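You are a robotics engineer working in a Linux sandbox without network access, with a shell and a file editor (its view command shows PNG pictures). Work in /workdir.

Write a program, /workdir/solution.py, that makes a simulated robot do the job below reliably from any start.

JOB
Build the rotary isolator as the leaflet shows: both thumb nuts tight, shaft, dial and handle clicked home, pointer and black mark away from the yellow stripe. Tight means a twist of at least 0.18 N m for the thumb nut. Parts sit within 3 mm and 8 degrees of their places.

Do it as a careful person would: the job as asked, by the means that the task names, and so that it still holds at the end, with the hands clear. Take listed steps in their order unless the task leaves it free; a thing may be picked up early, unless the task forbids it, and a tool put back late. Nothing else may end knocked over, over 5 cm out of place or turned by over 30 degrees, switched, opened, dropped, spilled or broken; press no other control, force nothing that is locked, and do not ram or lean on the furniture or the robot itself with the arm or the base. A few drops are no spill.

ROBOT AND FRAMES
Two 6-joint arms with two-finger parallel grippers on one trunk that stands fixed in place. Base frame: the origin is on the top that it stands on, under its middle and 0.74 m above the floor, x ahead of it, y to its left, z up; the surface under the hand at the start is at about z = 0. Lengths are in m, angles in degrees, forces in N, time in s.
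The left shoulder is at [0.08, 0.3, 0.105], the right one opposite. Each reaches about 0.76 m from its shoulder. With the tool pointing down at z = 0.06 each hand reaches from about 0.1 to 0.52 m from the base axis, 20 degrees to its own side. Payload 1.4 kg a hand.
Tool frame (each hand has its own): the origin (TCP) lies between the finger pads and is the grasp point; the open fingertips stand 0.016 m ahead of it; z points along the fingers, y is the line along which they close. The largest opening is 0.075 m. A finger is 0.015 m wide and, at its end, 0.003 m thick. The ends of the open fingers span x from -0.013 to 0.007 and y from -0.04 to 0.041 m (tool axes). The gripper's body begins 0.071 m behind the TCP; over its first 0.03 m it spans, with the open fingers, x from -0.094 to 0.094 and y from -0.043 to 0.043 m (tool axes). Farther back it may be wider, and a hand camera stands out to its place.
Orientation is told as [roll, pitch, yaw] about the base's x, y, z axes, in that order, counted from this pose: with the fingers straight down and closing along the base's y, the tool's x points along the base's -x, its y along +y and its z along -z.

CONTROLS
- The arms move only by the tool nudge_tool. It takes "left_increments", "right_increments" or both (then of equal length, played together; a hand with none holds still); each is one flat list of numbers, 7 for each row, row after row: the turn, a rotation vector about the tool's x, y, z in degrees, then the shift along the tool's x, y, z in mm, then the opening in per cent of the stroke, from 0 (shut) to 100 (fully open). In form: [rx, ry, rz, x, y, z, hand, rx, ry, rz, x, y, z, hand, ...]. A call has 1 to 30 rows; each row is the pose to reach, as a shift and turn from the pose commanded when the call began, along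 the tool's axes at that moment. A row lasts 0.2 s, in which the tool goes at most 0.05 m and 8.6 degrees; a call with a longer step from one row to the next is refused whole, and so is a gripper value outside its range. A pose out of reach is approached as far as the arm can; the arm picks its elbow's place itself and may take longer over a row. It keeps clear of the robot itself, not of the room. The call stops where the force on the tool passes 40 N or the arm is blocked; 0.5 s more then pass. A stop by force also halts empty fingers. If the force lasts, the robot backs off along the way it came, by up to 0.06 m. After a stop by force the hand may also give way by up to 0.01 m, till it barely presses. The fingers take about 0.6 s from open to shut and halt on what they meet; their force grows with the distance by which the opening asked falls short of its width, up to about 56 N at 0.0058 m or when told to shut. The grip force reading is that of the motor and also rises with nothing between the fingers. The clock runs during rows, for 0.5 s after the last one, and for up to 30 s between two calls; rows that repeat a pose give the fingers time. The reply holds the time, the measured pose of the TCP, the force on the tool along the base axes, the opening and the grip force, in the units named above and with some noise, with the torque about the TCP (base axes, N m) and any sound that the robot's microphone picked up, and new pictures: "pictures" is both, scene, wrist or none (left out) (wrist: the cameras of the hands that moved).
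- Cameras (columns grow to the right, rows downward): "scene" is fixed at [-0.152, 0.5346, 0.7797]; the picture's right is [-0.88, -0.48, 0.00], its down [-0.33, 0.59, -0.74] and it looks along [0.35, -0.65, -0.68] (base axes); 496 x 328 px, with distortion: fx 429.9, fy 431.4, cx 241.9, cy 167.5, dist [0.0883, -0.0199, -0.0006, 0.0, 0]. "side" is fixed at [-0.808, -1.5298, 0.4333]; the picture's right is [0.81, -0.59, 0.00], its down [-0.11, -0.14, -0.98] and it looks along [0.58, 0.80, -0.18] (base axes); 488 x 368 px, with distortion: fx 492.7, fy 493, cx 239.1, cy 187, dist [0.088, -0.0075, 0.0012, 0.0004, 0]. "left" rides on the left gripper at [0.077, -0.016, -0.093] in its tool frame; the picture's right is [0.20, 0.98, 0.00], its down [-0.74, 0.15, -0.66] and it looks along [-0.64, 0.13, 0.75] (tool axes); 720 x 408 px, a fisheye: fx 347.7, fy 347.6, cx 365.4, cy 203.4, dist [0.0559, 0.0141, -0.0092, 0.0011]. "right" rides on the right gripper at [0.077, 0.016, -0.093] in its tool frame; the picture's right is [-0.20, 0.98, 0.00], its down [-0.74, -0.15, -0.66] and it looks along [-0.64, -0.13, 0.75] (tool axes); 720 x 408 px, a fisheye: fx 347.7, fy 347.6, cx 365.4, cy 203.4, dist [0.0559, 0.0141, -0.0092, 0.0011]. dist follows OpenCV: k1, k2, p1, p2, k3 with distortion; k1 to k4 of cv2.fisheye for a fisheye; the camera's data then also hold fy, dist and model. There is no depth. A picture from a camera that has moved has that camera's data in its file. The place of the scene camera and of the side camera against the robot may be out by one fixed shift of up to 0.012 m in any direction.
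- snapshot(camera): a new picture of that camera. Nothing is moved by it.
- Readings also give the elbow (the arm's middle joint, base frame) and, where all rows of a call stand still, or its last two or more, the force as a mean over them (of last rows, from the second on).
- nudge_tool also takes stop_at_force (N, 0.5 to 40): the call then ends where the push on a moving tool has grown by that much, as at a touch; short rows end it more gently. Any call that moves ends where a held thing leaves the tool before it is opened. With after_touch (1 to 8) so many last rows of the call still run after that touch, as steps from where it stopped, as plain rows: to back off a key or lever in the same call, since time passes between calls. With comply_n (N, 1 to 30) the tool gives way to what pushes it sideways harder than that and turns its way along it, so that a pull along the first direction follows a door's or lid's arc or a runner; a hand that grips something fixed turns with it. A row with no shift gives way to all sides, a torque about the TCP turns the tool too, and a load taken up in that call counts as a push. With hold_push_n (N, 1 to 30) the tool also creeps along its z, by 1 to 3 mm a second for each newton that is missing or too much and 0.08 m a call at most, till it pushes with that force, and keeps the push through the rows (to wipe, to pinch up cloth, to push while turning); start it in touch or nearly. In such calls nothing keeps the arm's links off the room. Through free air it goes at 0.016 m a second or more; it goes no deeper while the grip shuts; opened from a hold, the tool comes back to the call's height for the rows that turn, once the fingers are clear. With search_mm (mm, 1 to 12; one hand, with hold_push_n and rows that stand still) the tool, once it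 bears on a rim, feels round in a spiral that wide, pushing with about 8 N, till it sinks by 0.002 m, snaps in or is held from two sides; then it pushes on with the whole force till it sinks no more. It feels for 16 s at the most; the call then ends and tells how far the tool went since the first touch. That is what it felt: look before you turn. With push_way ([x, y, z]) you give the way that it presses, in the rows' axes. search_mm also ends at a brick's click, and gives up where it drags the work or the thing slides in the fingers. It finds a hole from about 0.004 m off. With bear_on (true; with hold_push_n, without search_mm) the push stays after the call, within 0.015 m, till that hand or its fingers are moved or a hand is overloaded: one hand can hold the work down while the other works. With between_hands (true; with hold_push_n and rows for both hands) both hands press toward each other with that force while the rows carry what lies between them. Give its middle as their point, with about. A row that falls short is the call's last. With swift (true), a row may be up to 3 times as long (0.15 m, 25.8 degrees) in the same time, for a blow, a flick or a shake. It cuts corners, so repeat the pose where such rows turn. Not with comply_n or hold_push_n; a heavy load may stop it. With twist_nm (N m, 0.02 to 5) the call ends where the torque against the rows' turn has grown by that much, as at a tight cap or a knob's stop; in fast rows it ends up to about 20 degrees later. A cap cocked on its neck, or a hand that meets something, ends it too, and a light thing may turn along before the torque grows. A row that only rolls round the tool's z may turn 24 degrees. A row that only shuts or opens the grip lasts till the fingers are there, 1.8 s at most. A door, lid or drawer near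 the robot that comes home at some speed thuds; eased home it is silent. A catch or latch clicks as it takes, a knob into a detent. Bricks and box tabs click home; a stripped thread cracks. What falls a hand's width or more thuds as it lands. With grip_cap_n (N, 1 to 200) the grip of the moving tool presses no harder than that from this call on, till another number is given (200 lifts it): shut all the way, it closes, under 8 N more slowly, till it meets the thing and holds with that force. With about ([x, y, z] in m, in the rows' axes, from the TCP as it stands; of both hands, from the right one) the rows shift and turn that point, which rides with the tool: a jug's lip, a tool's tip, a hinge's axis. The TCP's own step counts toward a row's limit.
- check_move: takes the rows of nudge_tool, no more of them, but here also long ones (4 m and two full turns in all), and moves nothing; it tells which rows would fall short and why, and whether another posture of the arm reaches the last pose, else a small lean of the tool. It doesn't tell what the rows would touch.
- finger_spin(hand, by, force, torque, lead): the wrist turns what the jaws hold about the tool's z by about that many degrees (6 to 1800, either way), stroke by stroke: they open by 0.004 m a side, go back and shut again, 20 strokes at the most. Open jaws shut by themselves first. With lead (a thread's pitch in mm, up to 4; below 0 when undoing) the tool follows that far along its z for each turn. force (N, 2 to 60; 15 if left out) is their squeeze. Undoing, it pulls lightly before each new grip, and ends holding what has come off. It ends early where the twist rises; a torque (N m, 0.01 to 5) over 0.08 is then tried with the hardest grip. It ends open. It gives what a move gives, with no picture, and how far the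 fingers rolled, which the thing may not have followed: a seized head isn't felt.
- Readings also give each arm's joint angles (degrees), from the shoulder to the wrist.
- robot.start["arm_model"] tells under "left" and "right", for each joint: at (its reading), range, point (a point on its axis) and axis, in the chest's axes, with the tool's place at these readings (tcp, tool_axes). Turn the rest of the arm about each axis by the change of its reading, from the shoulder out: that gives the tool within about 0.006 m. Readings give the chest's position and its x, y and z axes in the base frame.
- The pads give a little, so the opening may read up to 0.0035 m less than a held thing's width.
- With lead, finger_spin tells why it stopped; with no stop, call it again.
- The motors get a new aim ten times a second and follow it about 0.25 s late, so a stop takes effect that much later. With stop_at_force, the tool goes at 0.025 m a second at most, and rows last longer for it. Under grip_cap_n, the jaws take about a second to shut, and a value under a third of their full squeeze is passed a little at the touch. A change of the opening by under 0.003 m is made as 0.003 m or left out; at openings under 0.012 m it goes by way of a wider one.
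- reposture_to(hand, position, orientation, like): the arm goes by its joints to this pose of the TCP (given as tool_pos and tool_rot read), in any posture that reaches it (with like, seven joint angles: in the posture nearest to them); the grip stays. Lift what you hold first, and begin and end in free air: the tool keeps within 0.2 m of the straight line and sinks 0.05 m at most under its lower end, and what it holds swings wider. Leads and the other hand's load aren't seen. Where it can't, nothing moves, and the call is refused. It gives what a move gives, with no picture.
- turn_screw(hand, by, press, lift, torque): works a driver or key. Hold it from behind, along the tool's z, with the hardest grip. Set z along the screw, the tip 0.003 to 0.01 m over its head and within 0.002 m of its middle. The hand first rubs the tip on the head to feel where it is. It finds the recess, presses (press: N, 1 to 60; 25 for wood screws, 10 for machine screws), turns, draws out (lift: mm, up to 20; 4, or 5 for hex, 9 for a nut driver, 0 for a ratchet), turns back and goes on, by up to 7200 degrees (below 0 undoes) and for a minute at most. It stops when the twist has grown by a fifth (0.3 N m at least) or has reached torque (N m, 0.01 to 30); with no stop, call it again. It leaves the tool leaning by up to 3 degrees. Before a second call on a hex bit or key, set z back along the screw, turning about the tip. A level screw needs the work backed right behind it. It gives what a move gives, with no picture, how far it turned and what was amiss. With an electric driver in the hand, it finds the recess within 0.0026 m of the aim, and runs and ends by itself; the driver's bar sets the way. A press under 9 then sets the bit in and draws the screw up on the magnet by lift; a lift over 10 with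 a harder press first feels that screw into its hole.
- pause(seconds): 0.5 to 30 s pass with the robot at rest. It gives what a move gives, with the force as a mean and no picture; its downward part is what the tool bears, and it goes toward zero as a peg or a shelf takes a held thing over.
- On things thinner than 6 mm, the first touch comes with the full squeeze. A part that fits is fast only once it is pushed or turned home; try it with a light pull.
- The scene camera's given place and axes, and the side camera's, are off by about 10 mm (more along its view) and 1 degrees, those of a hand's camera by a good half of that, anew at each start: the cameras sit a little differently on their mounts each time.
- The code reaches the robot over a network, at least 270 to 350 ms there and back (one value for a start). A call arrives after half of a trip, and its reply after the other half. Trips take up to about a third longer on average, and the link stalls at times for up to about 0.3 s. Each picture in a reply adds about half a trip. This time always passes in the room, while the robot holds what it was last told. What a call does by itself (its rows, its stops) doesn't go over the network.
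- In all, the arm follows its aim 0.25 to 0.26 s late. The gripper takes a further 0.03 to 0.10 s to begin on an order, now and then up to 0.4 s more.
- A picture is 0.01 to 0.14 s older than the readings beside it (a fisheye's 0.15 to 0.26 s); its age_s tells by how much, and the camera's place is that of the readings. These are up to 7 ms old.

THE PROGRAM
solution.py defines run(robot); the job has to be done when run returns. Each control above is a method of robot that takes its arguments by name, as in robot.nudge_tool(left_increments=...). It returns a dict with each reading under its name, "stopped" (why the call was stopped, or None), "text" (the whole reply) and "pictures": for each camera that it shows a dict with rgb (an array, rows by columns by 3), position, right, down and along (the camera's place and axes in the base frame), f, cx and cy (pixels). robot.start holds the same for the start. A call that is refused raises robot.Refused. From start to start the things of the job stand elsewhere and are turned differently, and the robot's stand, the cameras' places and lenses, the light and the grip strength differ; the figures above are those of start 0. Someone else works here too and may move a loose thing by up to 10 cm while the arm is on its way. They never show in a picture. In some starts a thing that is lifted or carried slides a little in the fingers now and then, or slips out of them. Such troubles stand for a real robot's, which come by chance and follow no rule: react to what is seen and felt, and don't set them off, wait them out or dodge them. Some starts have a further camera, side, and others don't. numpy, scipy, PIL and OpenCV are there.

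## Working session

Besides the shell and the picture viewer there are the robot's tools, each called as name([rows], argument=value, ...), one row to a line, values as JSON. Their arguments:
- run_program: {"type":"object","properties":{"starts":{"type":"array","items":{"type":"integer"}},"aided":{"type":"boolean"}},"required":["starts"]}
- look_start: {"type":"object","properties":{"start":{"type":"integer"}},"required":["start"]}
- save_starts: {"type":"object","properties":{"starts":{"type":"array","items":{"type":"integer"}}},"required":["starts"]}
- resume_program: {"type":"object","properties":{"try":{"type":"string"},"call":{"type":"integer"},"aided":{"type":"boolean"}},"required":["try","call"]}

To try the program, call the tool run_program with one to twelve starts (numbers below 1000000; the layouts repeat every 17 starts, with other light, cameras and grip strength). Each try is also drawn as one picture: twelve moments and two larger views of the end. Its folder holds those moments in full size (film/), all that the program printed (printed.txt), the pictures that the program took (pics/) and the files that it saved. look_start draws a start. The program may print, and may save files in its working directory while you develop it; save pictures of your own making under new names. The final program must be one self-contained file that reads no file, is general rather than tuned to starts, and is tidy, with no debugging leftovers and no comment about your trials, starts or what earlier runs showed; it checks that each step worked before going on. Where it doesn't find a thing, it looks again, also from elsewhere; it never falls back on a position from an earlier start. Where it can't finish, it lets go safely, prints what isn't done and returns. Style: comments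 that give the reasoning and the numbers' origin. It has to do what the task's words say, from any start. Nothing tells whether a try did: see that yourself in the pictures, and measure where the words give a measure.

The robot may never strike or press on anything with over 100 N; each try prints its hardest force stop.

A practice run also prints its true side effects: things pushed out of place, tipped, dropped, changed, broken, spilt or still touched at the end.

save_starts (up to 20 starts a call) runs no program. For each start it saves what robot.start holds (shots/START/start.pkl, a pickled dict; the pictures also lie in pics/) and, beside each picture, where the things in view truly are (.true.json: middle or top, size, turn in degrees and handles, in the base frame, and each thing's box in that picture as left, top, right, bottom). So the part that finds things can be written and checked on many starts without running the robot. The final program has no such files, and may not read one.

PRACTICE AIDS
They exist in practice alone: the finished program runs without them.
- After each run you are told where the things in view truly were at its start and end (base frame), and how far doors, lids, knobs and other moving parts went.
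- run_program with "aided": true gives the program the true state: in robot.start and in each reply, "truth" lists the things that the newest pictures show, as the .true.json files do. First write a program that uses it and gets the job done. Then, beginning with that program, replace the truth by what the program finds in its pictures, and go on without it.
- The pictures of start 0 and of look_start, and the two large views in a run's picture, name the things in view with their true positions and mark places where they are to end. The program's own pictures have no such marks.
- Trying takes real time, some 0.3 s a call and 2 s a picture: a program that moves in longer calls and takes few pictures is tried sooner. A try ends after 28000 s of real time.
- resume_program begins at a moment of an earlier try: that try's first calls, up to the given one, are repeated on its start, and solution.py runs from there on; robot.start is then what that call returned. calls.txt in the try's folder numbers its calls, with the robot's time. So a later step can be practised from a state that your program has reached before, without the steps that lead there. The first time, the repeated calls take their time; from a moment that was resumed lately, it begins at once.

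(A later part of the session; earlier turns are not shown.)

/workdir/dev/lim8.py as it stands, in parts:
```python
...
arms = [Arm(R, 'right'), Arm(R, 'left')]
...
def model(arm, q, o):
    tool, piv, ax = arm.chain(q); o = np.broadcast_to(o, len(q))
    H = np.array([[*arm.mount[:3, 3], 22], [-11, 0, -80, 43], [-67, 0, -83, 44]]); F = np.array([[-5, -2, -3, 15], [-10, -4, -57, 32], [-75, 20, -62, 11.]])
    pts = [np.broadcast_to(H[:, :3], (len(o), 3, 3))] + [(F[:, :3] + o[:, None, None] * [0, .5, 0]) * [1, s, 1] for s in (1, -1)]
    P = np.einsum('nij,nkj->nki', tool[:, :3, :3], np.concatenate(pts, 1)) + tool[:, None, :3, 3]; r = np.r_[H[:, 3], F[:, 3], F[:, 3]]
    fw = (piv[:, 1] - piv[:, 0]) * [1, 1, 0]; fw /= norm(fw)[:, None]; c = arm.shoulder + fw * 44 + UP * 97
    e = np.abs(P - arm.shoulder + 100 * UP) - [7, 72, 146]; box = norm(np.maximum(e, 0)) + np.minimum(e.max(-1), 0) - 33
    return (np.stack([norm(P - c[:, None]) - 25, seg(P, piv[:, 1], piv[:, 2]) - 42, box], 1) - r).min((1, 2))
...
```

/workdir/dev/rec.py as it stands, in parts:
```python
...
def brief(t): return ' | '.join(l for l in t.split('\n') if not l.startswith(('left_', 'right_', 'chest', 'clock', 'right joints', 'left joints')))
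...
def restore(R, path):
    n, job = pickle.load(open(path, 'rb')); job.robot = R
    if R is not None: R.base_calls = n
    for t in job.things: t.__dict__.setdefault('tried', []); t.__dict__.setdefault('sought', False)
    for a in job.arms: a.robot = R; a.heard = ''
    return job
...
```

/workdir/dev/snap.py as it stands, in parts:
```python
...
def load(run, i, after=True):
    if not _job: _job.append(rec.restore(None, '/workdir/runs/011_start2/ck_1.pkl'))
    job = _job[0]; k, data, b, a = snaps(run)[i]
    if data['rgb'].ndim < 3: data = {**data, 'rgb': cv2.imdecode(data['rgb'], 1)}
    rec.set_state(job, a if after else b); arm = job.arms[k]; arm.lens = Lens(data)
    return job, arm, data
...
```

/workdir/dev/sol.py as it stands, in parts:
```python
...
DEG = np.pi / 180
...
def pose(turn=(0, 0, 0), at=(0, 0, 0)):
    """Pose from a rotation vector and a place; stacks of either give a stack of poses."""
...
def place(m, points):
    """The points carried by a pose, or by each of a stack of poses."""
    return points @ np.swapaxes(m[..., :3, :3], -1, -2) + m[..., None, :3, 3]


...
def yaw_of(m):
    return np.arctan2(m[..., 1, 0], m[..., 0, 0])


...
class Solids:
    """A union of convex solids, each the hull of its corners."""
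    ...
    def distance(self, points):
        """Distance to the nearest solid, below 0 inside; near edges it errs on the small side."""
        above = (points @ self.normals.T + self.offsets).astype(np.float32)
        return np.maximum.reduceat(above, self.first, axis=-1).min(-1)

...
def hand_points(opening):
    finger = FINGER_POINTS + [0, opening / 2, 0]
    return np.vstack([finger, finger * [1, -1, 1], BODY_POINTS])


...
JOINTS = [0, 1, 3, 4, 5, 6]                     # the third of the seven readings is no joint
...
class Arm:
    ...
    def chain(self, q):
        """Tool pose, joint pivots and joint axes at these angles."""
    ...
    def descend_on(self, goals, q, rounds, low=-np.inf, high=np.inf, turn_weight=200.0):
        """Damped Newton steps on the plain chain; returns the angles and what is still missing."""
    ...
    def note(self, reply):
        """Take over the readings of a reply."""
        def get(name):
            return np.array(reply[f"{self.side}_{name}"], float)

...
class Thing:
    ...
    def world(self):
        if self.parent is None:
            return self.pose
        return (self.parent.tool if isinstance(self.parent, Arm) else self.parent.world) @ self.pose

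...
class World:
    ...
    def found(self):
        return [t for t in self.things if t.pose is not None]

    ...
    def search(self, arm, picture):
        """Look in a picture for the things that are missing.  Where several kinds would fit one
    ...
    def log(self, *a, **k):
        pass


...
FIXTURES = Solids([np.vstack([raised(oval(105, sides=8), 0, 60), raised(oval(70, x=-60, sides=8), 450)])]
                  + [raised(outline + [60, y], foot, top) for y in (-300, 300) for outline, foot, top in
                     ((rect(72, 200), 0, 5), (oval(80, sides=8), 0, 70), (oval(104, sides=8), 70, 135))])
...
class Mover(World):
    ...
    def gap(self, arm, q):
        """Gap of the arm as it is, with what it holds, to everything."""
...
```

```bash
cd /workdir/dev; cat > /tmp/a.py <<'E'
import sys; sys.path.insert(0,'/workdir/dev')
import pickle, rec, numpy as np
from sol import *
L = pickle.load(open('/workdir/runs/028_start46/log.pkl','rb'))
for i in range(53,62):
    n,k,o=L[i]; print(i,n,[x for x in k], len(k.get('left_increments',[]))//7, o.get('left_joint angles'), np.round(np.array(o.get('left_tool_pos',0))*1000), o.get('left_contact_force'), o.get('right_joint angles'), rec.brief(o['text'])[:300])
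job = rec.restore(None,'/workdir/runs/028_start46/ck_1.pkl')
for a in job.arms: print(a.side, a.park/DEG, a.q/DEG, a.errors[:6]/DEG)
print(job.leaflet)
for t in job.found(): print(t.kind, t.world[:3,3], yaw_of(t.world)/DEG)
E
python /tmp/a.py; ls /workdir/runs/028_start46 /workdir/runs/028_start46/film
```

```text
53 nudge_tool ['right_increments'] 0 [-18.2, -19.6, 0.0, 110.4, 75.4, 83.2, 95.7] [305. 314. 184.] [-0.4, 0.2, -0.7] [27.3, 13.8, 0.0, 105.0, 62.2, 89.1, -22.5] 
54 nudge_tool ['right_increments', 'pictures'] 0 [-18.2, -19.6, 0.0, 110.4, 75.4, 83.2, 95.7] [305. 314. 184.] [-0.2, 0.3, -1.5] [27.2, 13.1, 0.0, 101.0, 66.5, 89.1, -22.6] 
55 nudge_tool ['right_increments', 'pictures'] 0 [-18.1, -19.6, 0.0, 110.4, 75.4, 83.2, 95.7] [305. 313. 184.] [0.0, 0.9, -0.3] [27.0, 12.3, 0.0, 86.6, 82.4, 89.2, -22.7] 
56 nudge_tool ['right_increments'] 0 [-18.1, -19.6, 0.0, 110.4, 75.4, 83.2, 95.7] [305. 313. 184.] [-0.2, 0.0, -0.2] [0.3, 24.9, 0.0, 72.4, 82.8, 89.6, -0.8] 
57 check_move ['left_increments'] 18 None 0 None None every row is in reach
58 nudge_tool ['left_increments', 'pictures'] 22 [35.5, 3.8, 0.0, 118.3, 85.8, 46.7, 43.6] [117.  92. 150.] [-0.4, 0.4, -1.7] [0.3, 24.9, 0.0, 72.4, 82.8, 89.6, -0.7] the left forearm leant on something, up to 11 N | stops so far: 1 | stopped in row 21 (left hand): the arm was blocked; the commanded pose is now the measured one
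59 check_move ['right_increments'] 0 None 0 None None every row is in reach
60 check_move ['right_increments'] 0 None 0 None None every row is in reach
61 check_move ['left_increments'] 17 None 0 None None every row is in reach
right [ 0.27 24.78 72.93 81.81 89.5  -0.29] [ 26.98  12.3   86.64  82.4   89.15 -22.72] [ 1.26  0.64  0.64 -3.03  0.52  4.89]
left [-18.74 -19.96 109.97  75.97  84.1   95.29] [-18.2  -19.77 110.6   75.25  82.83  95.65] [-1.5  -0.75  1.    2.15  0.64  1.2 ]
[[  0.72   0.69   0.   430.  ]
 [ -0.69   0.72  -0.   -28.  ]
 [ -0.     0.     1.     0.  ]
 [  0.     0.     0.     1.  ]]
base [ 312.35 -164.62    0.66] -43.69324813734768
shaft [ 311.55 -165.01    9.9 ] 136.16643138450416
brown deck [ 63.47 -85.48   0.03] 15.049215928230597
black deck [126.51 111.78  -0.15] -59.42429739464135
grey deck [ -9.21 143.3    0.  ] -127.31420081477756
end plate [407.95 -85.57   0.13] 127.48965110770098
dial [ 443.9  -224.19   -0.18] -29.875454522308647
handle [ 590.23 -413.24   -0.07] 14.183133845659281
cam [ 295.02 -284.2    -0.07] 155.90190654618846
cam [295.13 -43.82  -0.07] 127.8580383571174
cam [ 180.37 -311.04    0.06] 165.30461859032076
bridge [191.55 -79.63  -0.01] 64.91229827301383
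bridge [ 376.19 -482.61    0.02] 72.02100366048747
bridge [ 226.88 -353.8    -0.  ] 120.38505678946073
nut [ 380.07 -308.35   -0.17] 8.234097677306142
nut [ 604.4  -272.98   -0.07] 3.4144674959226093
/workdir/runs/028_start46:
calls.txt
ck_1.pkl
ck_2.pkl
ck_3.pkl
ck_4.pkl
ck_5.pkl
ck_6.pkl
ck_7.pkl
ck_e.pkl
dev.txt
film
film.png
log.pkl
pics
printed.txt
snaps.pkl
solution.py

/workdir/runs/028_start46/film:
00_0s.png
01_31s.png
02_59s.png
03_97s.png
04_127s.png
05_163s.png
06_205s.png
07_258s.png
08_326s.png
09_428s.png
10_530s.png
11_629s.png
```

```bash
cd /workdir/dev; cat > /tmp/a.py <<'E'
import sys; sys.path.insert(0,'/workdir/dev')
import pickle, rec, numpy as np
from sol import *
L = pickle.load(open('/workdir/runs/028_start46/log.pkl','rb'))
print(L[58][2]['text']); print(np.array(L[58][1]['left_increments']).reshape(-1,7)[-5:])
job = rec.restore(None,'/workdir/runs/028_start46/ck_1.pkl'); a=job.arms[1]
q=np.array(L[58][2]['left_joint angles'])[JOINTS]*DEG
print(a.chain(q)[1], a.chain(q)[0], job.gap(a,q[None]))
import lim8
for s in np.linspace(0,1,12): 
    qq=a.q*(1-s)+q*s; print(lim8.model(a,qq[None],75), job.gap(a,qq[None]), a.chain(qq)[1][2:].round().tolist())
E
python /tmp/a.py; cat /workdir/runs/028_start46/printed.txt
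```

```text
clock: 168.4
left_tool_pos: [0.1171, 0.0922, 0.1499]
left_tool_rot: [-10.2, 49.2, 14.8]
left_contact_force: [-0.4, 0.4, -1.7]
left_mean force: [-1.11, -1.08, 1.36]
left_moment: [-0.02, 0.0, -0.02]
left_width: 0.075
left_grip_force: 0.0
left_joint angles: [35.5, 3.8, 0.0, 118.3, 85.8, 46.7, 43.6]
left_elbow: [0.0909, 0.278, 0.368]
right_tool_pos: [0.3975, -0.297, 0.1326]
right_tool_rot: [0.4, 0.1, 1.0]
right_contact_force: [0.0, 0.0, 0.2]
right_mean force: [-1.54, -1.06, 0.93]
right_moment: [-0.01, -0.01, -0.01]
right_width: 0.0129
right_grip_force: 0.1
right_joint angles: [0.3, 24.9, 0.0, 72.4, 82.8, 89.6, -0.7]
right_elbow: [0.1911, -0.2991, 0.3441]
left joints allow a turn about the tool's z of: [120.0, -30.0]
the left forearm leant on something, up to 11 N
chest position: [-0.0, 0.0001, 0.1048]
chest axes: [[1.0, 0.0, 0.0], [0.0, 1.0, 0.0], [0.0, 0.0, 1.0]]
stops so far: 1
stopped in row 21 (left hand): the arm was blocked; the commanded pose is now the measured one
[[-45.48  49.2   79.77 133.39 256.25 -13.75 100.  ]
 [-52.58  48.14  80.81 127.45 272.77  -0.54 100.  ]
 [-52.58  48.14  80.81 127.45 272.77  -0.54 100.  ]
 [-52.58  48.14  80.81 127.45 272.77  -0.54 100.  ]
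 [-52.58  48.14  80.81 127.45 272.77  -0.54 100.  ]]
[[ 60.   300.1   63.9 ]
 [ 76.24 288.52 104.8 ]
 [ 90.45 278.27 368.26]
 [285.42 139.24 288.88]
 [285.68 139.11 204.98]
 [233.43 146.69 200.74]] [[ -0.63  -0.38  -0.68 117.04]
 [ -0.17   0.92  -0.36  92.11]
 [  0.76  -0.12  -0.64 149.81]
 [  0.     0.     0.     1.  ]] [30.]
[119.61] [30.] [[-6.0, 278.0, 353.0], [228.0, 355.0, 410.0], [281.0, 373.0, 347.0], [254.0, 359.0, 304.0]]
[116.22] [30.] [[2.0, 286.0, 356.0], [243.0, 343.0, 401.0], [294.0, 355.0, 335.0], [263.0, 342.0, 294.0]]
[113.13] [30.] [[10.0, 293.0, 359.0], [258.0, 329.0, 391.0], [304.0, 336.0, 322.0], [271.0, 323.0, 283.0]]
[110.3] [30.] [[19.0, 297.0, 362.0], [270.0, 313.0, 381.0], [313.0, 316.0, 309.0], [276.0, 303.0, 273.0]]
[107.73] [30.] [[29.0, 301.0, 364.0], [281.0, 295.0, 371.0], [319.0, 294.0, 296.0], [278.0, 283.0, 264.0]]
[104.55] [30.] [[39.0, 302.0, 366.0], [289.0, 275.0, 360.0], [322.0, 272.0, 283.0], [278.0, 262.0, 254.0]]
[99.78] [21.61] [[48.0, 302.0, 367.0], [295.0, 254.0, 349.0], [322.0, 249.0, 270.0], [276.0, 241.0, 245.0]]
[95.45] [6.93] [[58.0, 301.0, 368.0], [299.0, 232.0, 337.0], [320.0, 226.0, 256.0], [272.0, 221.0, 235.0]]
[91.56] [3.15] [[67.0, 297.0, 369.0], [300.0, 209.0, 326.0], [315.0, 203.0, 243.0], [265.0, 201.0, 226.0]]
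[88.1] [12.96] [[76.0, 292.0, 369.0], [298.0, 185.0, 314.0], [308.0, 181.0, 230.0], [257.0, 182.0, 218.0]]
[85.08] [23.77] [[84.0, 286.0, 369.0], [293.0, 162.0, 301.0], [298.0, 159.0, 218.0], [246.0, 164.0, 209.0]]
[82.51] [30.] [[90.0, 278.0, 368.0], [285.0, 139.0, 289.0], [286.0, 139.0, 205.0], [233.0, 147.0, 201.0]]
brown deck: the left arm was stopped: stopped in row 21 (left hand): the arm was blocked; the commanded pose is now the measured one
grey deck: the right arm finds no free way
grey deck: the right arm finds no free way
grey deck: the right arm finds no free way
grey deck: the right arm finds no free way
grey deck: the right arm finds no free way
grey deck: the right arm finds no free way
STOP the grey deck could not be fitted
done 7 cpu 83 wall 931 MB 277
```

View /workdir/runs/028_start46/film.png

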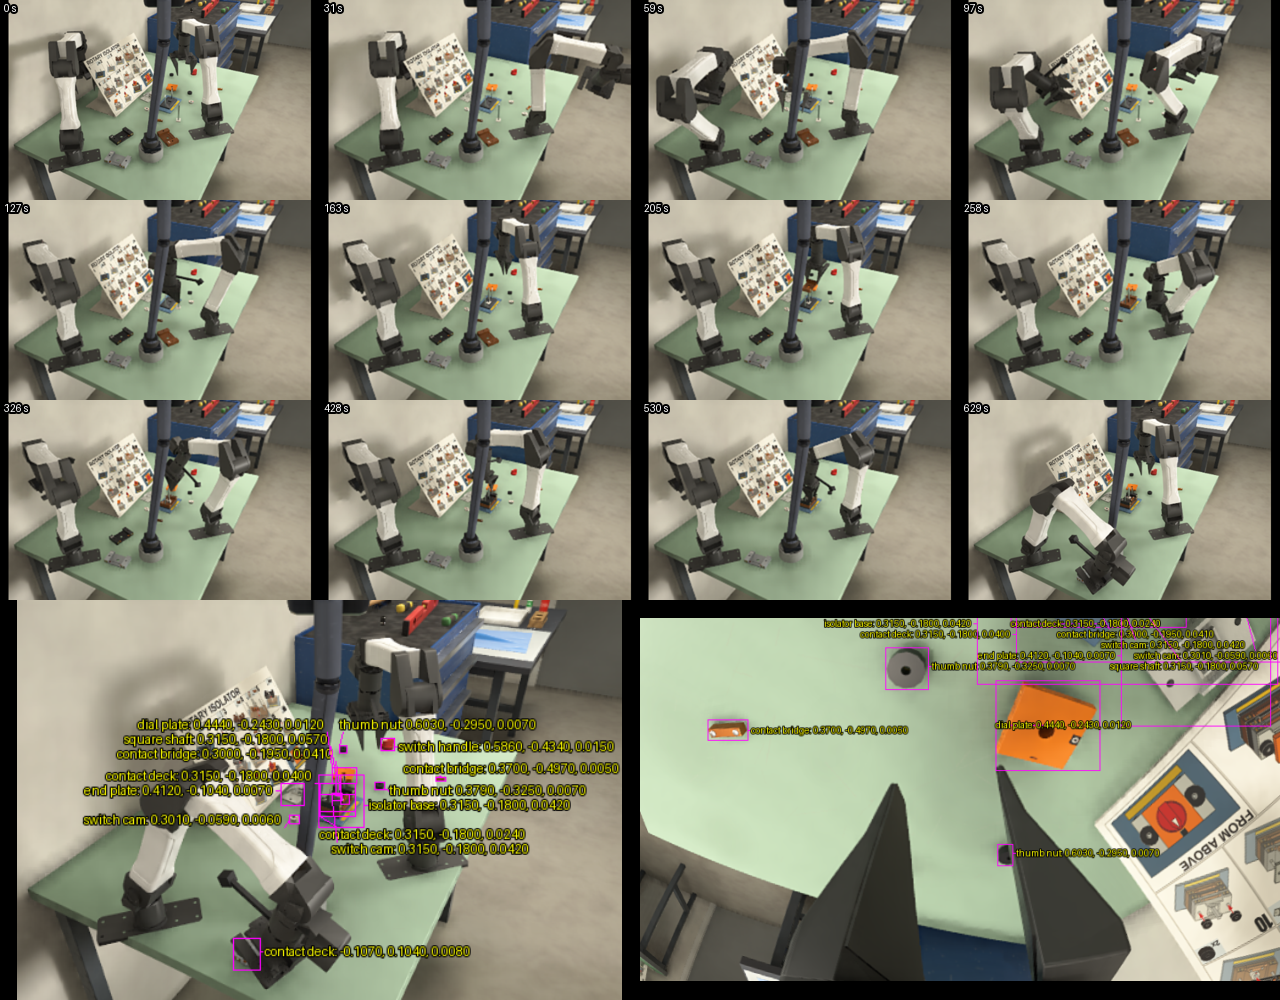

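```bash
cd /workdir/runs; for d in 028_*; do echo "== $d $(( ${d#028_start} % 17 ))"; grep -E "TROUBLE|^move|leant" $d/dev.txt | cut -c1-130 | uniq -c; done; python - <<'E'
import pickle,glob,sys
sys.path.insert(0,'/workdir/dev')
import collections,re
C=collections.Counter()
for f in sorted(glob.glob('/workdir/runs/028_*/log.pkl')):
    L=pickle.load(open(f,'rb'))
    for i,(n,k,o) in enumerate(L[1:]):
        for l in o['text'].split('\n'):
            if not l.startswith(('left_','right_','chest','clock','left joints','right joints')): C[re.sub(r'-?[\d.]+','#',l)[:230]]+=1
for l,c in C.most_common(60): print(c,l)
E
```

```text
== 028_start30 13
      1 move  bridge right (-11, 0, -35, 0, 0) 12.21 [ 349. -331.] 98.57
      1 TROUBLE  the bridge is no longer where it was seen
      1 move  black deck left (37, 180, 0, 0, 0) 2.89 [256.  14.] -31.68
      1 TROUBLE  the fingers are not round the nut
== 028_start31 14
      1 TROUBLE  the right arm was stopped: stopped in row 6 (right hand): the held thing left the tool; the commanded pose is now the mea
      1 move  grey deck left (37, 180, 0, 0, 0) 2.36 [187.  53.] -27.32
      1 TROUBLE  the left arm was stopped: stopped in row 6 (left hand): the held thing left the tool; the commanded pose is now the measu
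      1 move  grey deck left (37, 180, 0, 0, 0) 2.18 [283.  86.] -15.59
== 028_start32 15
      1 move  brown deck left (37, 180, 0, 0, 0) 6.5 [361. 104.] -80.98
      1 move  cam right (0.0, 180, -10, 0, 0) 5.69 [ 232. -286.] -118.94
      1 TROUBLE  the fingers did not close on the cam as they should
      1 move  cam right (0.0, 90, -10, 0, 0) 5.02 [ 265. -280.] 49.32
      1 move  bridge right (11, 0, -25, 20, -12) 21.67 [ 253. -295.] 160.63
      1 TROUBLE  the fingers did not close on the bridge as they should
      5 TROUBLE  no hand can get at the bridge
== 028_start33 16
      1 TROUBLE  the black deck is no longer where it was seen
      1 TROUBLE  the right arm was stopped: stopped in row 4 (right hand): the held thing left the tool; the commanded pose is now the mea
      1 move  grey deck left (37, 180, 0, 0, 0) 1.96 [244.  92.] -20.7
      1 TROUBLE  the fingers are not round the nut
      1 TROUBLE  the dial lies otherwise than it was thought to
      6 TROUBLE  the handle can't be made out in the fingers
      1 move  handle right (0, 0, 0, 0, 0) 1.18 [ 325. -313.] 0.77
== 028_start34 0
      1 move  brown deck right (-37, 0, 20, 0, 0) 5.21 [ -26. -481.] 124.53
      1 TROUBLE  the right arm was stopped: stopped in row 6 (right hand): the held thing left the tool; the commanded pose is now the mea
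      1 TROUBLE  the bridge is no longer where it was seen
      1 TROUBLE  the fingers are not round the nut
== 028_start35 1
      1 move  bridge right (0.0, 0, 0, 0, 0) 3.51 [ 160. -118.] -156.05
      1 move  bridge right (0.0, 0, 0, 0, 0) 3.4 [ 277. -382.] -154.64
      2 TROUBLE  the fingers did not close on the black deck as they should
      1 move  black deck right (39, 180, 0, 15, 0) 9.15 [ -95. -220.] 40.19
      1 TROUBLE  the right arm finds no free way
      1 move  black deck right (39, 180, 0, 15, 0) 11.46 [ -59. -175.] 173.0
      1 TROUBLE  the right arm finds no free way
      1 move  black deck right (39, 180, -35, -15, 0) 13.99 [ 199. -472.] -143.63
      1 TROUBLE  the fingers did not close on the black deck as they should
      1 move  black deck right (39, 180, 0, 15, 0) 14.05 [-122. -175.] 126.73
      1 TROUBLE  the right arm finds no free way
      1 move  black deck right (0, 0, 0, 0, 0) 0.83 [-104. -169.] 117.74
== 028_start36 2
      1 TROUBLE  the shaft can't be made out in the fingers
      1 TROUBLE  the right arm is at the end of its reach
      4 TROUBLE  no hand can get at the shaft
== 028_start37 3
      1 move  bridge right (0.0, 270, 0, 0, 0) 6.17 [ 205. -439.] -72.19
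      1 TROUBLE  the fingers did not close on the bridge as they should
      1 move  bridge right (0.0, 0, -30, 0, 0) 7.58 [ 208. -472.] -145.01
      1 move  black deck left (37, 180, 10, 0, 0) 3.8 [217. -37.] -15.48
      1 TROUBLE  the black deck is no longer where it was seen
      1 move  black deck left (37, 180, 20, 0, 0) 3.86 [253. -70.] -77.93
      1 TROUBLE  the black deck lies otherwise than it was thought to
      1 move  black deck left (37, 180, 30, 0, 0) 4.79 [331.  71.] -15.3
      1 TROUBLE  the black deck lies otherwise than it was thought to
      1 move  black deck left (37, 180, 10, 0, 0) 6.37 [202.   8.] -28.58
      1 TROUBLE  the black deck lies otherwise than it was thought to
      1 move  black deck left (37, 180, 20, 0, 0) 6.48 [193. -25.] -126.68
      1 TROUBLE  the black deck is no longer where it was seen
      1 move  black deck left (37, 180, 45, 0, 0) 7.31 [256. -52.] -56.25
      1 TROUBLE  the black deck lies otherwise than it was thought to
== 028_start38 4
      1 move  bridge right (0.0, 0, 0, 0, 0) 4.57 [ 148. -511.] 173.94
      1 TROUBLE  the cam is no longer where it was seen
      1 move  dial right (0.0, 270, -30, 0, 0) 5.29 [ 274. -433.] 141.64
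== 028_start39 5
      1 move  bridge right (0.0, 90, 0, 0, 0) 4.34 [ 259. -379.] 173.7
      1 TROUBLE  the bridge does not go on
      1 move  grey deck left (-37, 0, 0, 0, 0) 2.35 [286.  47.] 132.51
      1 move  end plate left (0.0, 180, 0, 0, 0) 1.89 [220.  80.] -22.97
== 028_start40 6
      1 move  grey deck left (-37, 0, -30, 0, 0) 5.38 [286. -40.] -136.52
      1 TROUBLE  the grey deck is no longer where it was seen
      1 TROUBLE  the fingers did not close on the dial as they should
      1 move  dial left (0.0, 270, 45, 0, 0) 7.74 [ -74. -190.] -124.56
      1 TROUBLE  the dial is no longer where it was seen
      1 TROUBLE  the dial does not click home
== 028_start46 12
      1 TROUBLE  the left arm was stopped: stopped in row 21 (left hand): the arm was blocked; the commanded pose is now the measured one
      1 move  grey deck left (-39, 180, -25, -15, 0) 11.18 [-122.  110.] -136.52
      6 TROUBLE  the right arm finds no free way
467 every row is in reach
191 stops so far: #
96 right hand would fall short: row # (row #: the arm would meet the robot's body; short by # m and # degrees; no clear posture reaches the last pose from here; it does with the tool turned by [#, #, #] degrees about the base axes)
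48 right hand out of reach, approached as far as the arm can: row # (row #: the arm would meet the robot's body; short by # m and # degrees)
28 stopped in row # (right hand): the torque grew by the amount asked; the commanded pose is now the measured one
25 right hand would fall short: row #, # (row #: the arm would meet the robot's body; short by # m and # degrees; no clear posture reaches the last pose from here)
24 heard: snap
15 right hand would fall short: row #, # (row #: the arm would meet the robot's body; short by # m and # degrees; no clear posture reaches the last pose from here; it does with the tool turned by [#, #, #] degrees about the base axes
13 right hand would fall short: row #, #, # (row #: the arm would meet the other arm; short by # m and # degrees; no clear posture reaches the last pose from here)
12 right hand would fall short: row # (row #: the arm would meet the robot's body; short by # m and # degrees; no clear posture reaches the last pose from here)
12 right hand would fall short: row #, #, #, # (row #: the arm would meet the other arm; short by # m and # degrees; no clear posture reaches the last pose from here)
11 left hand would fall short: row # (row #: the arm would meet the robot's body; short by # m and # degrees; no clear posture reaches the last pose from here)
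9 left hand would fall short: row #, # (row #: the arm would meet the robot's body; short by # m and # degrees; no clear posture reaches the last pose from here)
9 right hand would fall short: row #, #, #, # (row #: the arm would meet the other arm; short by # m and # degrees; no clear posture reaches the last pose from here; it does with the tool turned by [#, #, #] degrees about the base a
7 right hand would fall short: row #, #, # (row #: the arm would meet the robot's body; short by # m and # degrees; no clear posture reaches the last pose from here; it does with the tool turned by [#, #, #] degrees about the base a
6 the right tool went since the first touch: [#, #, #]
6 left hand would fall short: row #, #, #, #, #, #, # (row #: the arm would meet the other arm; short by # m and # degrees; no clear posture reaches the last pose from here)
5 right hand would fall short: row #, #, # (row #: the arm would meet the other arm; short by # m and # degrees; no clear posture reaches the last pose from here; it does with the tool turned by [#, #, #] degrees about the base axes
4 right hand would fall short: row # (row #: the arm would meet the robot's body; short by # m and # degrees; another posture of the arm reaches the last pose)
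4 right hand would fall short: row #, #, #, #, # (row #: the arm would meet the robot's body; short by # m and # degrees; no clear posture reaches the last pose from here; it does with the tool turned by [#, #, #] degrees about the 
4 right hand would fall short: row #, #, #, #, # (row #: the arm would meet the other arm; short by # m and # degrees; no clear posture reaches the last pose from here; it does with the tool turned by [#, #, #] degrees about the bas
3 stopped in row # (right hand): the held thing left the tool; the commanded pose is now the measured one
3 stopped in row # (right hand): the force on the tool changed by as much as was asked; the commanded pose now lies on the row's line, as far along as the tool got
3 stopped in row # (right hand): it sank and bears again, or is held from two sides; the commanded pose is now the measured one
3 right hand would fall short: row #, # (row #: the arm would meet the robot's body; short by # m and # degrees; another posture of the arm reaches the last pose)
3 right hand would fall short: row #, #, #, #, #, #, #, # (row #: the arm would meet the robot's body; short by # m and # degrees; no clear posture reaches the last pose from here; it does with the tool turned by [#, #, #] degrees a
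3 right hand would fall short: row #, #, #, #, #, #, #, #, #, #, # (row #: the arm would meet the robot's body; short by # m and # degrees; no clear posture reaches the last pose from here; it does with the tool turned by [#, #, #] 
3 left hand would fall short: row # (row #: the arm would meet the robot's body; short by # m and # degrees; no clear posture reaches the last pose from here; it does with the tool turned by [#, #, #] degrees about the base axes)
2 left hand would fall short: row #, #, #, #, # (row #: the arm would meet the other arm; short by # m and # degrees; no clear posture reaches the last pose from here)
2 left hand would fall short: row #, #, #, # (row #: the arm would meet the other arm; short by # m and # degrees; no clear posture reaches the last pose from here)
2 right hand would fall short: row #, #, #, #, # (row #: the arm would meet the robot's body; short by # m and # degrees; no clear posture reaches the last pose from here)
2 right hand would fall short: row #, #, #, #, #, #, #, #, # (row #: the arm would meet the robot's body; short by # m and # degrees; no clear posture reaches the last pose from here)
2 right hand would fall short: row #, #, #, #, #, #, #, #, # (row #: the arm would meet the robot's body; short by # m and # degrees; no clear posture reaches the last pose from here; it does with the tool turned by [#, #, #] degree
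2 right hand would fall short: row #, #, #, #, # (row #: the arm would meet the other arm; short by # m and # degrees; no clear posture reaches the last pose from here)
2 left hand would fall short: row #, #, #, #, #, #, #, #, #, # (row #: the arm would meet the robot's body; short by # m and # degrees; another posture of the arm reaches the last pose)
1 stopped in row # (left hand): the held thing left the tool; the commanded pose is now the measured one
1 left hand would fall short: row #, #, #, #, #, #, #, #, #, # (row #: the arm would meet the other arm; short by # m and # degrees; no clear posture reaches the last pose from here)
1 right hand would fall short: row #, #, #, #, #, #, # (row #: the arm would meet the robot's body; short by # m and # degrees; no clear posture reaches the last pose from here; it does with the tool turned by [#, #, #] degrees abou
1 right hand would fall short: row #, #, #, #, #, # (row #: the arm would meet the robot's body; short by # m and # degrees; no clear posture reaches the last pose from here; it does with the tool turned by [#, #, #] degrees about t
1 right hand would fall short: row #, #, # (row #: the arm would meet the robot's body; short by # m and # degrees; another posture of the arm reaches the last pose)
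1 left hand out of reach, approached as far as the arm can: row # (row #: the arm would meet the robot's body; short by # m and # degrees)
1 the left forearm leant on something, up to # N
1 stopped in row # (left hand): the arm was blocked; the commanded pose is now the measured one
1 left hand would fall short: row #, #, #, #, #, #, #, #, #, #, # (row #: the arm would meet the robot's body; short by # m and # degrees; another posture of the arm reaches the last pose)
1 left hand would fall short: row #, #, #, #, #, #, #, #, # (row #: the arm would meet the robot's body; short by # m and # degrees; no clear posture reaches the last pose from here; it does with the tool turned by [#, #, #] degrees
1 left hand would fall short: row #, #, #, #, #, #, #, #, #, #, #, #, #, #, #, # (row #: the arm would meet the robot's body; short by # m and # degrees; no clear posture reaches the last pose from here; it does with the tool turned
1 left hand would fall short: row #, #, #, #, #, #, #, #, # (row #: the arm would meet the robot's body; short by # m and # degrees; another posture of the arm reaches the last pose)
```

```bash
cd /workdir/dev; sed -n 1,60p lim7.py; cat t25.py; sed -n 1,80p raw.py | head -120
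```

```text
import sys; sys.argv += ['1', '1', '0']
src = open('lim5.py').read(); exec(src[:src.index('K, KF =')])
K, KF, KB = map(int, sys.argv[1:4])
def gaps(x, data):
    tool, piv, ax, o = data; H = x[:3 * K].reshape(K, 3); F = x[3 * K:3 * K + 4 * KF].reshape(KF, 4); Bs = x[3 * K + 4 * KF:-4].reshape(KB, 3); b = x[-4:]
    pts = [np.broadcast_to(np.vstack([np.insert(H[:, :2], 1, 0, 1), arm.mount[:3, 3]]), (len(o), K + 1, 3))] + [(F[:, :3] + o[:, None, None] * [0, .5, 0]) * [1, s, 1] for s in (1, -1)]
    P = np.einsum('nij,nkj->nki', tool[:, :3, :3], np.concatenate(pts, 1)) + tool[:, None, :3, 3]; r = np.r_[H[:, 2], 25, F[:, 3], F[:, 3]]
    fw = (piv[:, 1] - piv[:, 0]) * [1, 1, 0]; fw /= norm(fw)[:, None]
    p = P - arm.shoulder; p[..., 1] = np.abs(p[..., 1])
    g = [norm(p - [0, s[0], s[1]]) - s[2] for s in Bs] + [norm(P - (arm.shoulder + fw * b[0] + UP * b[1])[:, None]) - b[2], seg(P, piv[:, 1], piv[:, 2]) - b[3]]
    return np.stack(g, 1) - r
def res(x, T):
    def m(d):
        g = gaps(x, d).reshape(len(d[3]), -1); lo = g.min(1); return lo - T * np.log(np.exp(-(g - lo[:, None]) / T).sum(1))
    return np.r_[m(bd), np.maximum(m(ins), 0), np.minimum(m(out), 0), 0.03 * (x - x0)]
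best = None; rng = np.random.default_rng(0)
for t in range(10):
    H = np.c_[np.linspace(-10, -68, K), rng.uniform(-90, -70, K), np.full(K, 45)]
    z = np.linspace(10, -50, KF) + rng.normal(0, 6, KF); F = np.c_[(z - 10) * rng.uniform(.1, .7, KF), rng.uniform(0, 15, KF), z, np.linspace(8, 28, KF)]
    Bs = np.c_[np.linspace(rng.uniform(0, 30), 80, KB), rng.uniform(5, 35, KB), rng.uniform(35, 55, KB)]
    x = x0 = np.r_[H.ravel(), F.ravel(), Bs.ravel(), 50, 115, 30, 35]
    for T in (4, 1.5, 0.3): r = least_squares(res, x, loss='soft_l1', max_nfev=25, args=(T,)); x = r.x
    if best is None or r.cost < best.cost: best = r
x = best.x; print(best.cost, np.percentile(np.abs(gaps(x, bd).min((1, 2))), [50, 90, 99]))
print(x[:3 * K].reshape(K, 3).round(0), x[3 * K:3 * K + 4 * KF].reshape(KF, 4).round(0), x[3 * K + 4 * KF:-4].reshape(KB, 3).round(0), x[-4:].round(0), sep='\n')
g = gaps(x, bd); i = g.reshape(len(g), -1).argmin(1); print(np.bincount(i, minlength=g[0].size).reshape(g[0].shape))
import pickle, rec, sys
from sol import *
run = sys.argv[1]; L = pickle.load(open(f'/workdir/runs/{run}/log.pkl','rb'))
job = rec.restore(None, f'/workdir/runs/{run}/ck_e.pkl')
for i in map(int, sys.argv[2:]):
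    n, kw, o = L[i]; side = 'right' if 'right_increments' in kw else 'left'; arm = job.arms[side == 'left']
    j = i - 1
    while f'{side}_tool_pos' not in L[j][2]: j -= 1
    arm.note(L[j][2]); rows = np.array(kw[side + '_increments']).reshape(-1, 7)
    P = arm.read @ pose(rows[:, :3] * DEG, rows[:, 3:6]); q = arm.q; Q = []
    for p in P: q = arm.descend_on(p, q, 12)[0]; Q.append(q)
    Q = np.array(Q); print(i, n, rec.brief(o['text'])[:150])
    for k in range(max(0, len(Q) - 2), len(Q)): print('   ', k + 1, P[k, :3, 3].round(1), (Q[k] / DEG).round(1), rows[k, 6], job.own_gap(arm, Q[k:k + 1], 75).round(1))
import pickle, re, time
from sol import *
def limits(robot):
    arms = [Arm(robot, 'right'), Arm(robot, 'left')]; arm = arms[0]; out = []
    rng = np.random.default_rng(int(time.time() * 1000) % 100000); t0 = time.time()
    while len(out) < 700 and time.time() - t0 < 480:
        o = [6, 25, 45][len(out) // 234]
        if abs(arm.opening - o) > 4: arm.play(arm.q[None], still=5, opening=o)
        z = rng.uniform(15, 75); lean = rng.uniform(-35, 45) * DEG
        mode = rng.choice(['in', 'down', 'pole'], p=[0.7, 0.3, 0.0])
        if mode == 'pole':
            b = rng.uniform(-110, 30) * DEG; c = np.zeros(3); r = np.arange(330, 20, -2.0)
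        else:
            b = rng.uniform(-120, 80) * DEG; c = arm.shoulder; r = np.arange(260, 20, -2.0)
        u = np.array([np.cos(b), np.sin(b), 0])
        if mode == 'down':
            P = c + u * rng.uniform(70, 150) + np.outer(np.arange(160, 10, -2.0), UP)
        else: P = c + np.outer(r, u) + z * UP
        rad = P[-20] - arm.shoulder; head = np.arctan2(rad[1], rad[0]) + rng.uniform(-1, 1) * rng.choice([30, 110]) * DEG
        T = pose(at=P) @ shift(yaw=head) @ pose((np.pi, 0, 0)) @ pose((0, -lean, 0))
        q, ok = arm.solve(T)
        g = Mover.own_gap(arm, q, o); g[~ok] = np.nan
        inside = np.flatnonzero(g < 40)
        if not len(inside): continue
        i = max(inside[0] - 1, 0); q, T, ok = q[i:i + 28], T[i:i + 28], ok[i:i + 28]
        n = len(ok) if ok.all() else ok.argmin()
        if n < 8: continue
        q = q[:n]; via = [np.r_[np.clip(q[0, 0], -50 * DEG, 50 * DEG), arm.home[1:5], q[0, 5]], np.r_[q[0, 0], np.array([-5, 100, 60]) * DEG, q[0, 4:]]]
        rows = arm.rows(arm.chain(np.vstack(via + [q]))[0]); rows[:, 6] = o / 0.75
        try: text = robot.check_move(right_increments=rows.round(3).ravel().tolist())['text']
        except robot.Refused as e: text = 'REFUSED ' + str(e)
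        out.append((mode, arm.opening, q, text))
    pickle.dump((robot.start, out), open('limits.pkl', 'wb')); print(len(out))
def cases(robot):
    import rec
    arm = Arm(robot, 'right')
    def ask(q, o):
        via = [np.r_[np.clip(q[0, 0], -50 * DEG, 50 * DEG), arm.home[1:5], q[0, 5]]]
        rows = arm.rows(arm.chain(np.vstack(via + [q]))[0]); rows[:, 6] = o / 0.75
        text = robot.check_move(right_increments=rows.round(3).ravel().tolist())['text']; return text.split('(')[0][-70:]
    for a, b in (([-64.8, -4.1, 137.3, 71, 80.3, 25.5], [-63.2, -2.8, 142.8, 63.9, 79.7, 27.1]), ([66.1, -5.5, 129.8, 66.9, 90.1, -1.1], [66.6, -3.4, 135, 59.8, 90.3, -1.3])):
        a, b = np.array(a) * DEG, np.array(b) * DEG; q = np.linspace(2 * a - b, b, 15)
        for o in (5, 23, 42, 75): rec.say(o, ask(q, o), '|', ask(q[-1:], o), '|', ask(q[7:8], o))
    D = [d for d in pickle.load(open('/workdir/runs/029_start2/limits.pkl', 'rb'))[1] if d[0] != 'pole' and re.search(r'\(row ([6-9]|\d\d)', d[3])]
    for mode, o, q, text in D[:30]:
        rec.say(mode, (q[0] / DEG).round(), *[(re.findall(r'\d+', ask(q, o).split('row')[-1]) or ['-'])[0] for o in (5, 40, 75)])
```

```bash
cd /workdir/dev; cat > lim9.py <<'E'
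import pickle, rec, sys, glob, re, lim8
from sol import *
rows_out=[]
for run in sorted(glob.glob('/workdir/runs/028_*')):
    L = pickle.load(open(f'{run}/log.pkl','rb')); job = rec.restore(None, f'{run}/ck_e.pkl'); last={}
    for i,(n,kw,o) in enumerate(L):
        if n in ('check_move','nudge_tool') and i:
            side = 'right' if 'right_increments' in kw else 'left'; arm = job.arms[side=='left']; arm.note(last[side])
            if n=='check_move' or 'reach' in o['text']:
                rows = np.array(kw[side+'_increments']).reshape(-1,7); P = arm.read @ pose(rows[:,:3]*DEG, rows[:,3:6]); q=arm.q; Q=[]
                for p in P: q = arm.descend_on(p,q,12)[0]; Q.append(q)
                Q=np.array(Q); m=re.search(r'\(row (\d+): ([^;]*);', o['text']); first=int(m[1]) if m else 0
                if not m or 'body' in m[2]:
                    g=lim8.model(arm,Q,arm.opening); T=arm.chain(Q)[0]
                    hp=place(T,np.vstack([hand_points(arm.opening),arm.mount[:3,3]])); pole=FIXTURES.corner_sets[0]; 
                    pg=Solids([pole]).distance(hp).min(1)
                    k=first-1 if m else g.argmin()
                    rows_out.append((run[-2:],i,n[:5],side[0],first,len(Q),g[k].round(1),g.min().round(1),pg[k].round(0),pg.min().round(0),T[k,:3,3].round(0),(Q[k]/DEG).round(0),round(arm.opening)))
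        for s in ('left','right'):
            if s+'_tool_pos' in o: last[s]=o
pickle.dump(rows_out,open('/tmp/lim9.pkl','wb'))
bad=[r for r in rows_out if r[4]]; good=[r for r in rows_out if not r[4]]
print('blocked: gap at first blocked row', np.percentile([r[6] for r in bad],[0,10,50,80,90,95,100]), len(bad))
print('passed: min gap', np.percentile([r[7] for r in good],[0,1,2,5,10,50]), 'pole', np.sort([r[9] for r in good])[:20])
for r in bad:
    if r[6]>5: print(*r)
print()
for r in good:
    if r[7]<-4: print(*r)
E
python lim9.py | cut -c1-160 | head -80
```

```text
blocked: gap at first blocked row [-36.5  -16.04   0.3   54.8  143.1  229.7  270.2 ] 259
passed: min gap [-32.    -9.    -4.1    2.29   6.16  48.6 ] pole [-23. -21. -21. -21. -20.  -9.  -4.  -1.  -1.   1.   1.   2.   5.   5.   5.   5.   5.   8.   8.
32 130 check l 17 17 237.9 97.8 49.0 49.0 [ 107. -184.   32.] [  93.   42.   71.   62.  100. -111.] 61
32 131 check l 17 17 254.3 97.8 38.0 38.0 [ 105. -184.   33.] [  96.   40.   78.   54.  110. -109.] 61
32 132 check l 20 20 259.2 99.8 40.0 33.0 [ 104. -181.   31.] [ 90.  40.  73.  52. 118.  63.] 61
32 133 check l 17 17 265.7 97.3 35.0 35.0 [ 103. -183.   33.] [  99.   39.   84.   47.  120. -107.] 61
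32 134 check l 17 17 216.7 97.4 58.0 58.0 [ 110. -184.   31.] [  89.   46.   62.   71.   91. -115.] 61
32 168 check r 19 21 46.7 -4.3 -16.0 -16.0 [ 119. -128.   43.] [ 97.   4. 129.  65. 108. -45.] 42
35 202 nudge r 1 4 7.8 5.4 17.0 17.0 [  -1. -166.   56.] [108. -31. 142.  59.  95.  46.] 72
35 203 nudge r 1 4 7.9 5.4 16.0 16.0 [  -1. -165.   55.] [107. -31. 142.  59.  95.  46.] 72
35 205 nudge r 1 7 8.4 -0.1 16.0 14.0 [  -1. -165.   56.] [107. -31. 142.  59.  94.  46.] 72
35 206 nudge r 1 6 8.8 -0.6 15.0 13.0 [  -2. -164.   54.] [107. -31. 142.  58.  95.  46.] 72
35 207 nudge r 1 6 8.6 -0.6 16.0 13.0 [  -1. -164.   54.] [107. -31. 142.  58.  95.  46.] 72
35 208 nudge r 1 6 8.6 -0.6 16.0 13.0 [  -1. -164.   54.] [107. -31. 142.  58.  95.  46.] 72
35 211 nudge r 1 1 5.4 5.4 19.0 19.0 [   1. -169.   59.] [108. -31. 141.  61.  96.  46.] 72
35 215 check r 26 27 31.9 5.1 -16.0 -16.0 [  15. -134.   41.] [ 95. -14. 136.  56.  89.  38.] 72
35 220 nudge r 1 2 8.9 8.9 3.0 3.0 [   4. -162.   42.] [100. -20. 140.  58.  88.  38.] 72
35 222 nudge r 1 5 10.8 4.6 1.0 1.0 [   4. -160.   41.] [100. -20. 140.  57.  88.  38.] 72
35 223 nudge r 1 4 10.7 4.1 1.0 1.0 [   4. -160.   39.] [100. -20. 141.  57.  88.  38.] 72
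35 224 nudge r 1 4 10.7 4.1 1.0 1.0 [   4. -160.   39.] [100. -20. 141.  57.  88.  38.] 72
35 225 nudge r 1 4 10.7 4.1 1.0 1.0 [   4. -160.   39.] [100. -20. 141.  57.  88.  38.] 72
35 228 nudge r 2 2 9.4 9.4 5.0 3.0 [   5. -163.   59.] [100. -21. 137.  62.  88.  38.] 72
35 235 check r 15 16 11.4 -15.8 -5.0 -14.0 [ -16. -167.   45.] [ 95.  -7. 135.  63.  77.  39.] 72
35 240 check r 15 16 11.4 -15.8 -5.0 -14.0 [ -16. -167.   45.] [ 95.  -7. 135.  63.  77.  39.] 72
35 241 check r 15 16 12.7 -19.6 -14.0 -14.0 [  -9. -161.   39.] [ 90.   3. 132.  65.  74.  32.] 72
35 242 check l 28 28 229.1 104.8 13.0 13.0 [  26. -166.   14.] [ 92.  30.  94.  28.  78. -21.] 75
35 243 check l 28 29 214.5 104.8 32.0 13.0 [  57. -159.   22.] [ 90.  37.  78.  47.  84. -21.] 75
35 244 check r 15 16 63.6 13.5 -26.0 -26.0 [  31. -108.   55.] [ 92.  -8. 128.  58.  89.  25.] 72
35 248 check r 15 16 12.9 -17.7 -11.0 -14.0 [ -13. -163.   43.] [ 92.  -3. 133.  64.  75.  36.] 72
35 249 check r 14 16 54.8 -21.0 -14.0 -16.0 [  28. -107.   49.] [ 81.  11. 119.  69.  76.  29.] 72
35 250 check r 29 29 5.6 5.6 -1.0 -15.0 [   6. -159.   24.] [ 99. -18. 143.  53.  88.  37.] 72
35 252 check r 20 27 130.7 -6.2 -30.0 -35.0 [ 77. -31. 111.] [ 84.  -2. 108.  69. 100.  75.] 72
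35 253 check r 15 15 5.7 5.7 3.0 3.0 [  10. -157.   24.] [ 82.   3. 135.  61.  74.  32.] 72
35 254 check r 29 29 5.8 5.8 3.0 2.0 [  11. -157.   24.] [ 79.  13. 130.  66.  70.  27.] 72
35 256 check r 15 17 55.8 -8.0 -40.0 -40.0 [   8. -114.   56.] [ 91.   5. 120.  68.  80.  29.] 72
35 257 check r 19 29 143.1 -6.7 -33.0 -42.0 [ 69. -12. 101.] [ 89.   4. 105.  73. 106. 101.] 72
35 258 check l 28 28 232.7 104.8 13.0 13.0 [  27. -165.   14.] [ 93.  34.  87.  36.  81. -22.] 75
35 259 check l 28 28 219.1 104.8 13.0 13.0 [  28. -162.   13.] [ 90.  24. 109.   8.  73. -20.] 75
35 260 check l 27 28 229.7 104.8 44.0 35.0 [  63. -158.   18.] [ 84.  27. 100.  23.  65. -36.] 75
35 261 check l 28 29 233.5 104.8 51.0 42.0 [  60. -158.   21.] [ 88.  35.  83.  44.  76. -37.] 75
35 266 check r 15 16 11.4 -15.8 -5.0 -14.0 [ -16. -167.   45.] [ 95.  -7. 135.  63.  77.  39.] 72
35 271 check r 15 16 11.4 -15.8 -5.0 -14.0 [ -16. -167.   45.] [ 95.  -7. 135.  63.  77.  39.] 72
35 272 check r 15 16 12.7 -19.6 -14.0 -14.0 [  -9. -161.   39.] [ 90.   3. 132.  65.  74.  32.] 72
35 273 check l 28 28 229.1 104.8 13.0 13.0 [  26. -166.   14.] [ 92.  30.  94.  28.  78. -21.] 75
35 274 check l 28 29 214.5 104.8 32.0 13.0 [  57. -159.   22.] [ 90.  37.  78.  47.  84. -21.] 75
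35 277 check r 15 16 12.9 -17.7 -11.0 -14.0 [ -13. -163.   43.] [ 92.  -3. 133.  64.  75.  36.] 72
35 278 check r 14 16 54.8 -21.0 -14.0 -16.0 [  28. -107.   49.] [ 81.  11. 119.  69.  76.  29.] 72
35 279 check r 29 29 5.6 5.6 -1.0 -15.0 [   6. -159.   24.] [ 99. -18. 143.  53.  88.  37.] 72
35 281 check r 20 27 130.7 -6.2 -30.0 -35.0 [ 77. -31. 111.] [ 84.  -2. 108.  69. 100.  75.] 72
35 282 check r 15 15 5.7 5.7 3.0 3.0 [  10. -157.   24.] [ 82.   3. 135.  61.  74.  32.] 72
35 283 check r 15 16 63.6 13.5 -26.0 -26.0 [  31. -108.   55.] [ 92.  -8. 128.  58.  89.  25.] 72
35 285 check r 29 29 5.8 5.8 3.0 2.0 [  11. -157.   24.] [ 79.  13. 130.  66.  70.  27.] 72
35 287 check r 15 17 55.8 -8.0 -40.0 -40.0 [   8. -114.   56.] [ 91.   5. 120.  68.  80.  29.] 72
35 288 check r 19 29 143.1 -6.7 -33.0 -42.0 [ 69. -12. 101.] [ 89.   4. 105.  73. 106. 101.] 72
35 289 check l 28 28 232.7 104.8 13.0 13.0 [  27. -165.   14.] [ 93.  34.  87.  36.  81. -22.] 75
35 290 check l 28 28 219.1 104.8 13.0 13.0 [  28. -162.   13.] [ 90.  24. 109.   8.  73. -20.] 75
35 291 check l 27 28 229.7 104.8 44.0 35.0 [  63. -158.   18.] [ 84.  27. 100.  23.  65. -36.] 75
35 292 check l 28 29 233.5 104.8 51.0 42.0 [  60. -158.   21.] [ 88.  35.  83.  44.  76. -37.] 75
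35 297 check r 15 16 11.4 -15.8 -5.0 -14.0 [ -16. -167.   45.] [ 95.  -7. 135.  63.  77.  39.] 72
35 302 check r 15 16 11.4 -15.8 -5.0 -14.0 [ -16. -167.   45.] [ 95.  -7. 135.  63.  77.  39.] 72
35 303 check r 15 16 12.7 -19.6 -14.0 -14.0 [  -9. -161.   39.] [ 90.   3. 132.  65.  74.  32.] 72
35 304 check l 28 28 229.1 104.8 13.0 13.0 [  26. -166.   14.] [ 92.  30.  94.  28.  78. -21.] 75
35 305 check l 28 29 214.5 104.8 32.0 13.0 [  57. -159.   22.] [ 90.  37.  78.  47.  84. -21.] 75
35 308 check r 15 16 12.9 -17.7 -11.0 -14.0 [ -13. -163.   43.] [ 92.  -3. 133.  64.  75.  36.] 72
35 309 check r 14 16 54.8 -21.0 -14.0 -16.0 [  28. -107.   49.] [ 81.  11. 119.  69.  76.  29.] 72
35 310 check r 29 29 5.6 5.6 -1.0 -15.0 [   6. -159.   24.] [ 99. -18. 143.  53.  88.  37.] 72
35 312 check r 20 27 130.7 -6.2 -30.0 -35.0 [ 77. -31. 111.] [ 84.  -2. 108.  69. 100.  75.] 72
35 313 check r 15 15 5.7 5.7 3.0 3.0 [  10. -157.   24.] [ 82.   3. 135.  61.  74.  32.] 72
35 314 check r 29 29 5.8 5.8 3.0 2.0 [  11. -157.   24.] [ 79.  13. 130.  66.  70.  27.] 72
35 316 check r 15 17 55.8 -8.0 -40.0 -40.0 [   8. -114.   56.] [ 91.   5. 120.  68.  80.  29.] 72
35 317 check r 19 29 143.1 -6.7 -33.0 -42.0 [ 69. -12. 101.] [ 89.   4. 105.  73. 106. 101.] 72
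35 318 check r 15 16 63.6 13.5 -26.0 -26.0 [  31. -108.   55.] [ 92.  -8. 128.  58.  89.  25.] 72
35 320 check l 28 28 232.7 104.8 13.0 13.0 [  27. -165.   14.] [ 93.  34.  87.  36.  81. -22.] 75
35 321 check l 28 28 219.1 104.8 13.0 13.0 [  28. -162.   13.] [ 90.  24. 109.   8.  73. -20.] 75
35 322 check l 27 28 229.7 104.8 44.0 35.0 [  63. -158.   18.] [ 84.  27. 100.  23.  65. -36.] 75
35 323 check l 28 29 233.5 104.8 51.0 42.0 [  60. -158.   21.] [ 88.  35.  83.  44.  76. -37.] 75
35 326 nudge r 2 4 10.9 8.9 3.0 2.0 [  19. -149.   44.] [ 78.  13. 126.  71.  71.  25.] 75
35 327 nudge r 1 3 11.2 8.9 3.0 2.0 [  19. -149.   44.] [ 78.  13. 126.  71.  71.  25.] 75
35 329 nudge r 1 6 11.5 4.5 3.0 1.0 [  19. -149.   44.] [ 78.  13. 126.  72.  71.  26.] 75
35 330 nudge r 1 6 11.6 4.2 3.0 1.0 [  19. -148.   44.] [ 78.  13. 126.  71.  71.  26.] 75
```

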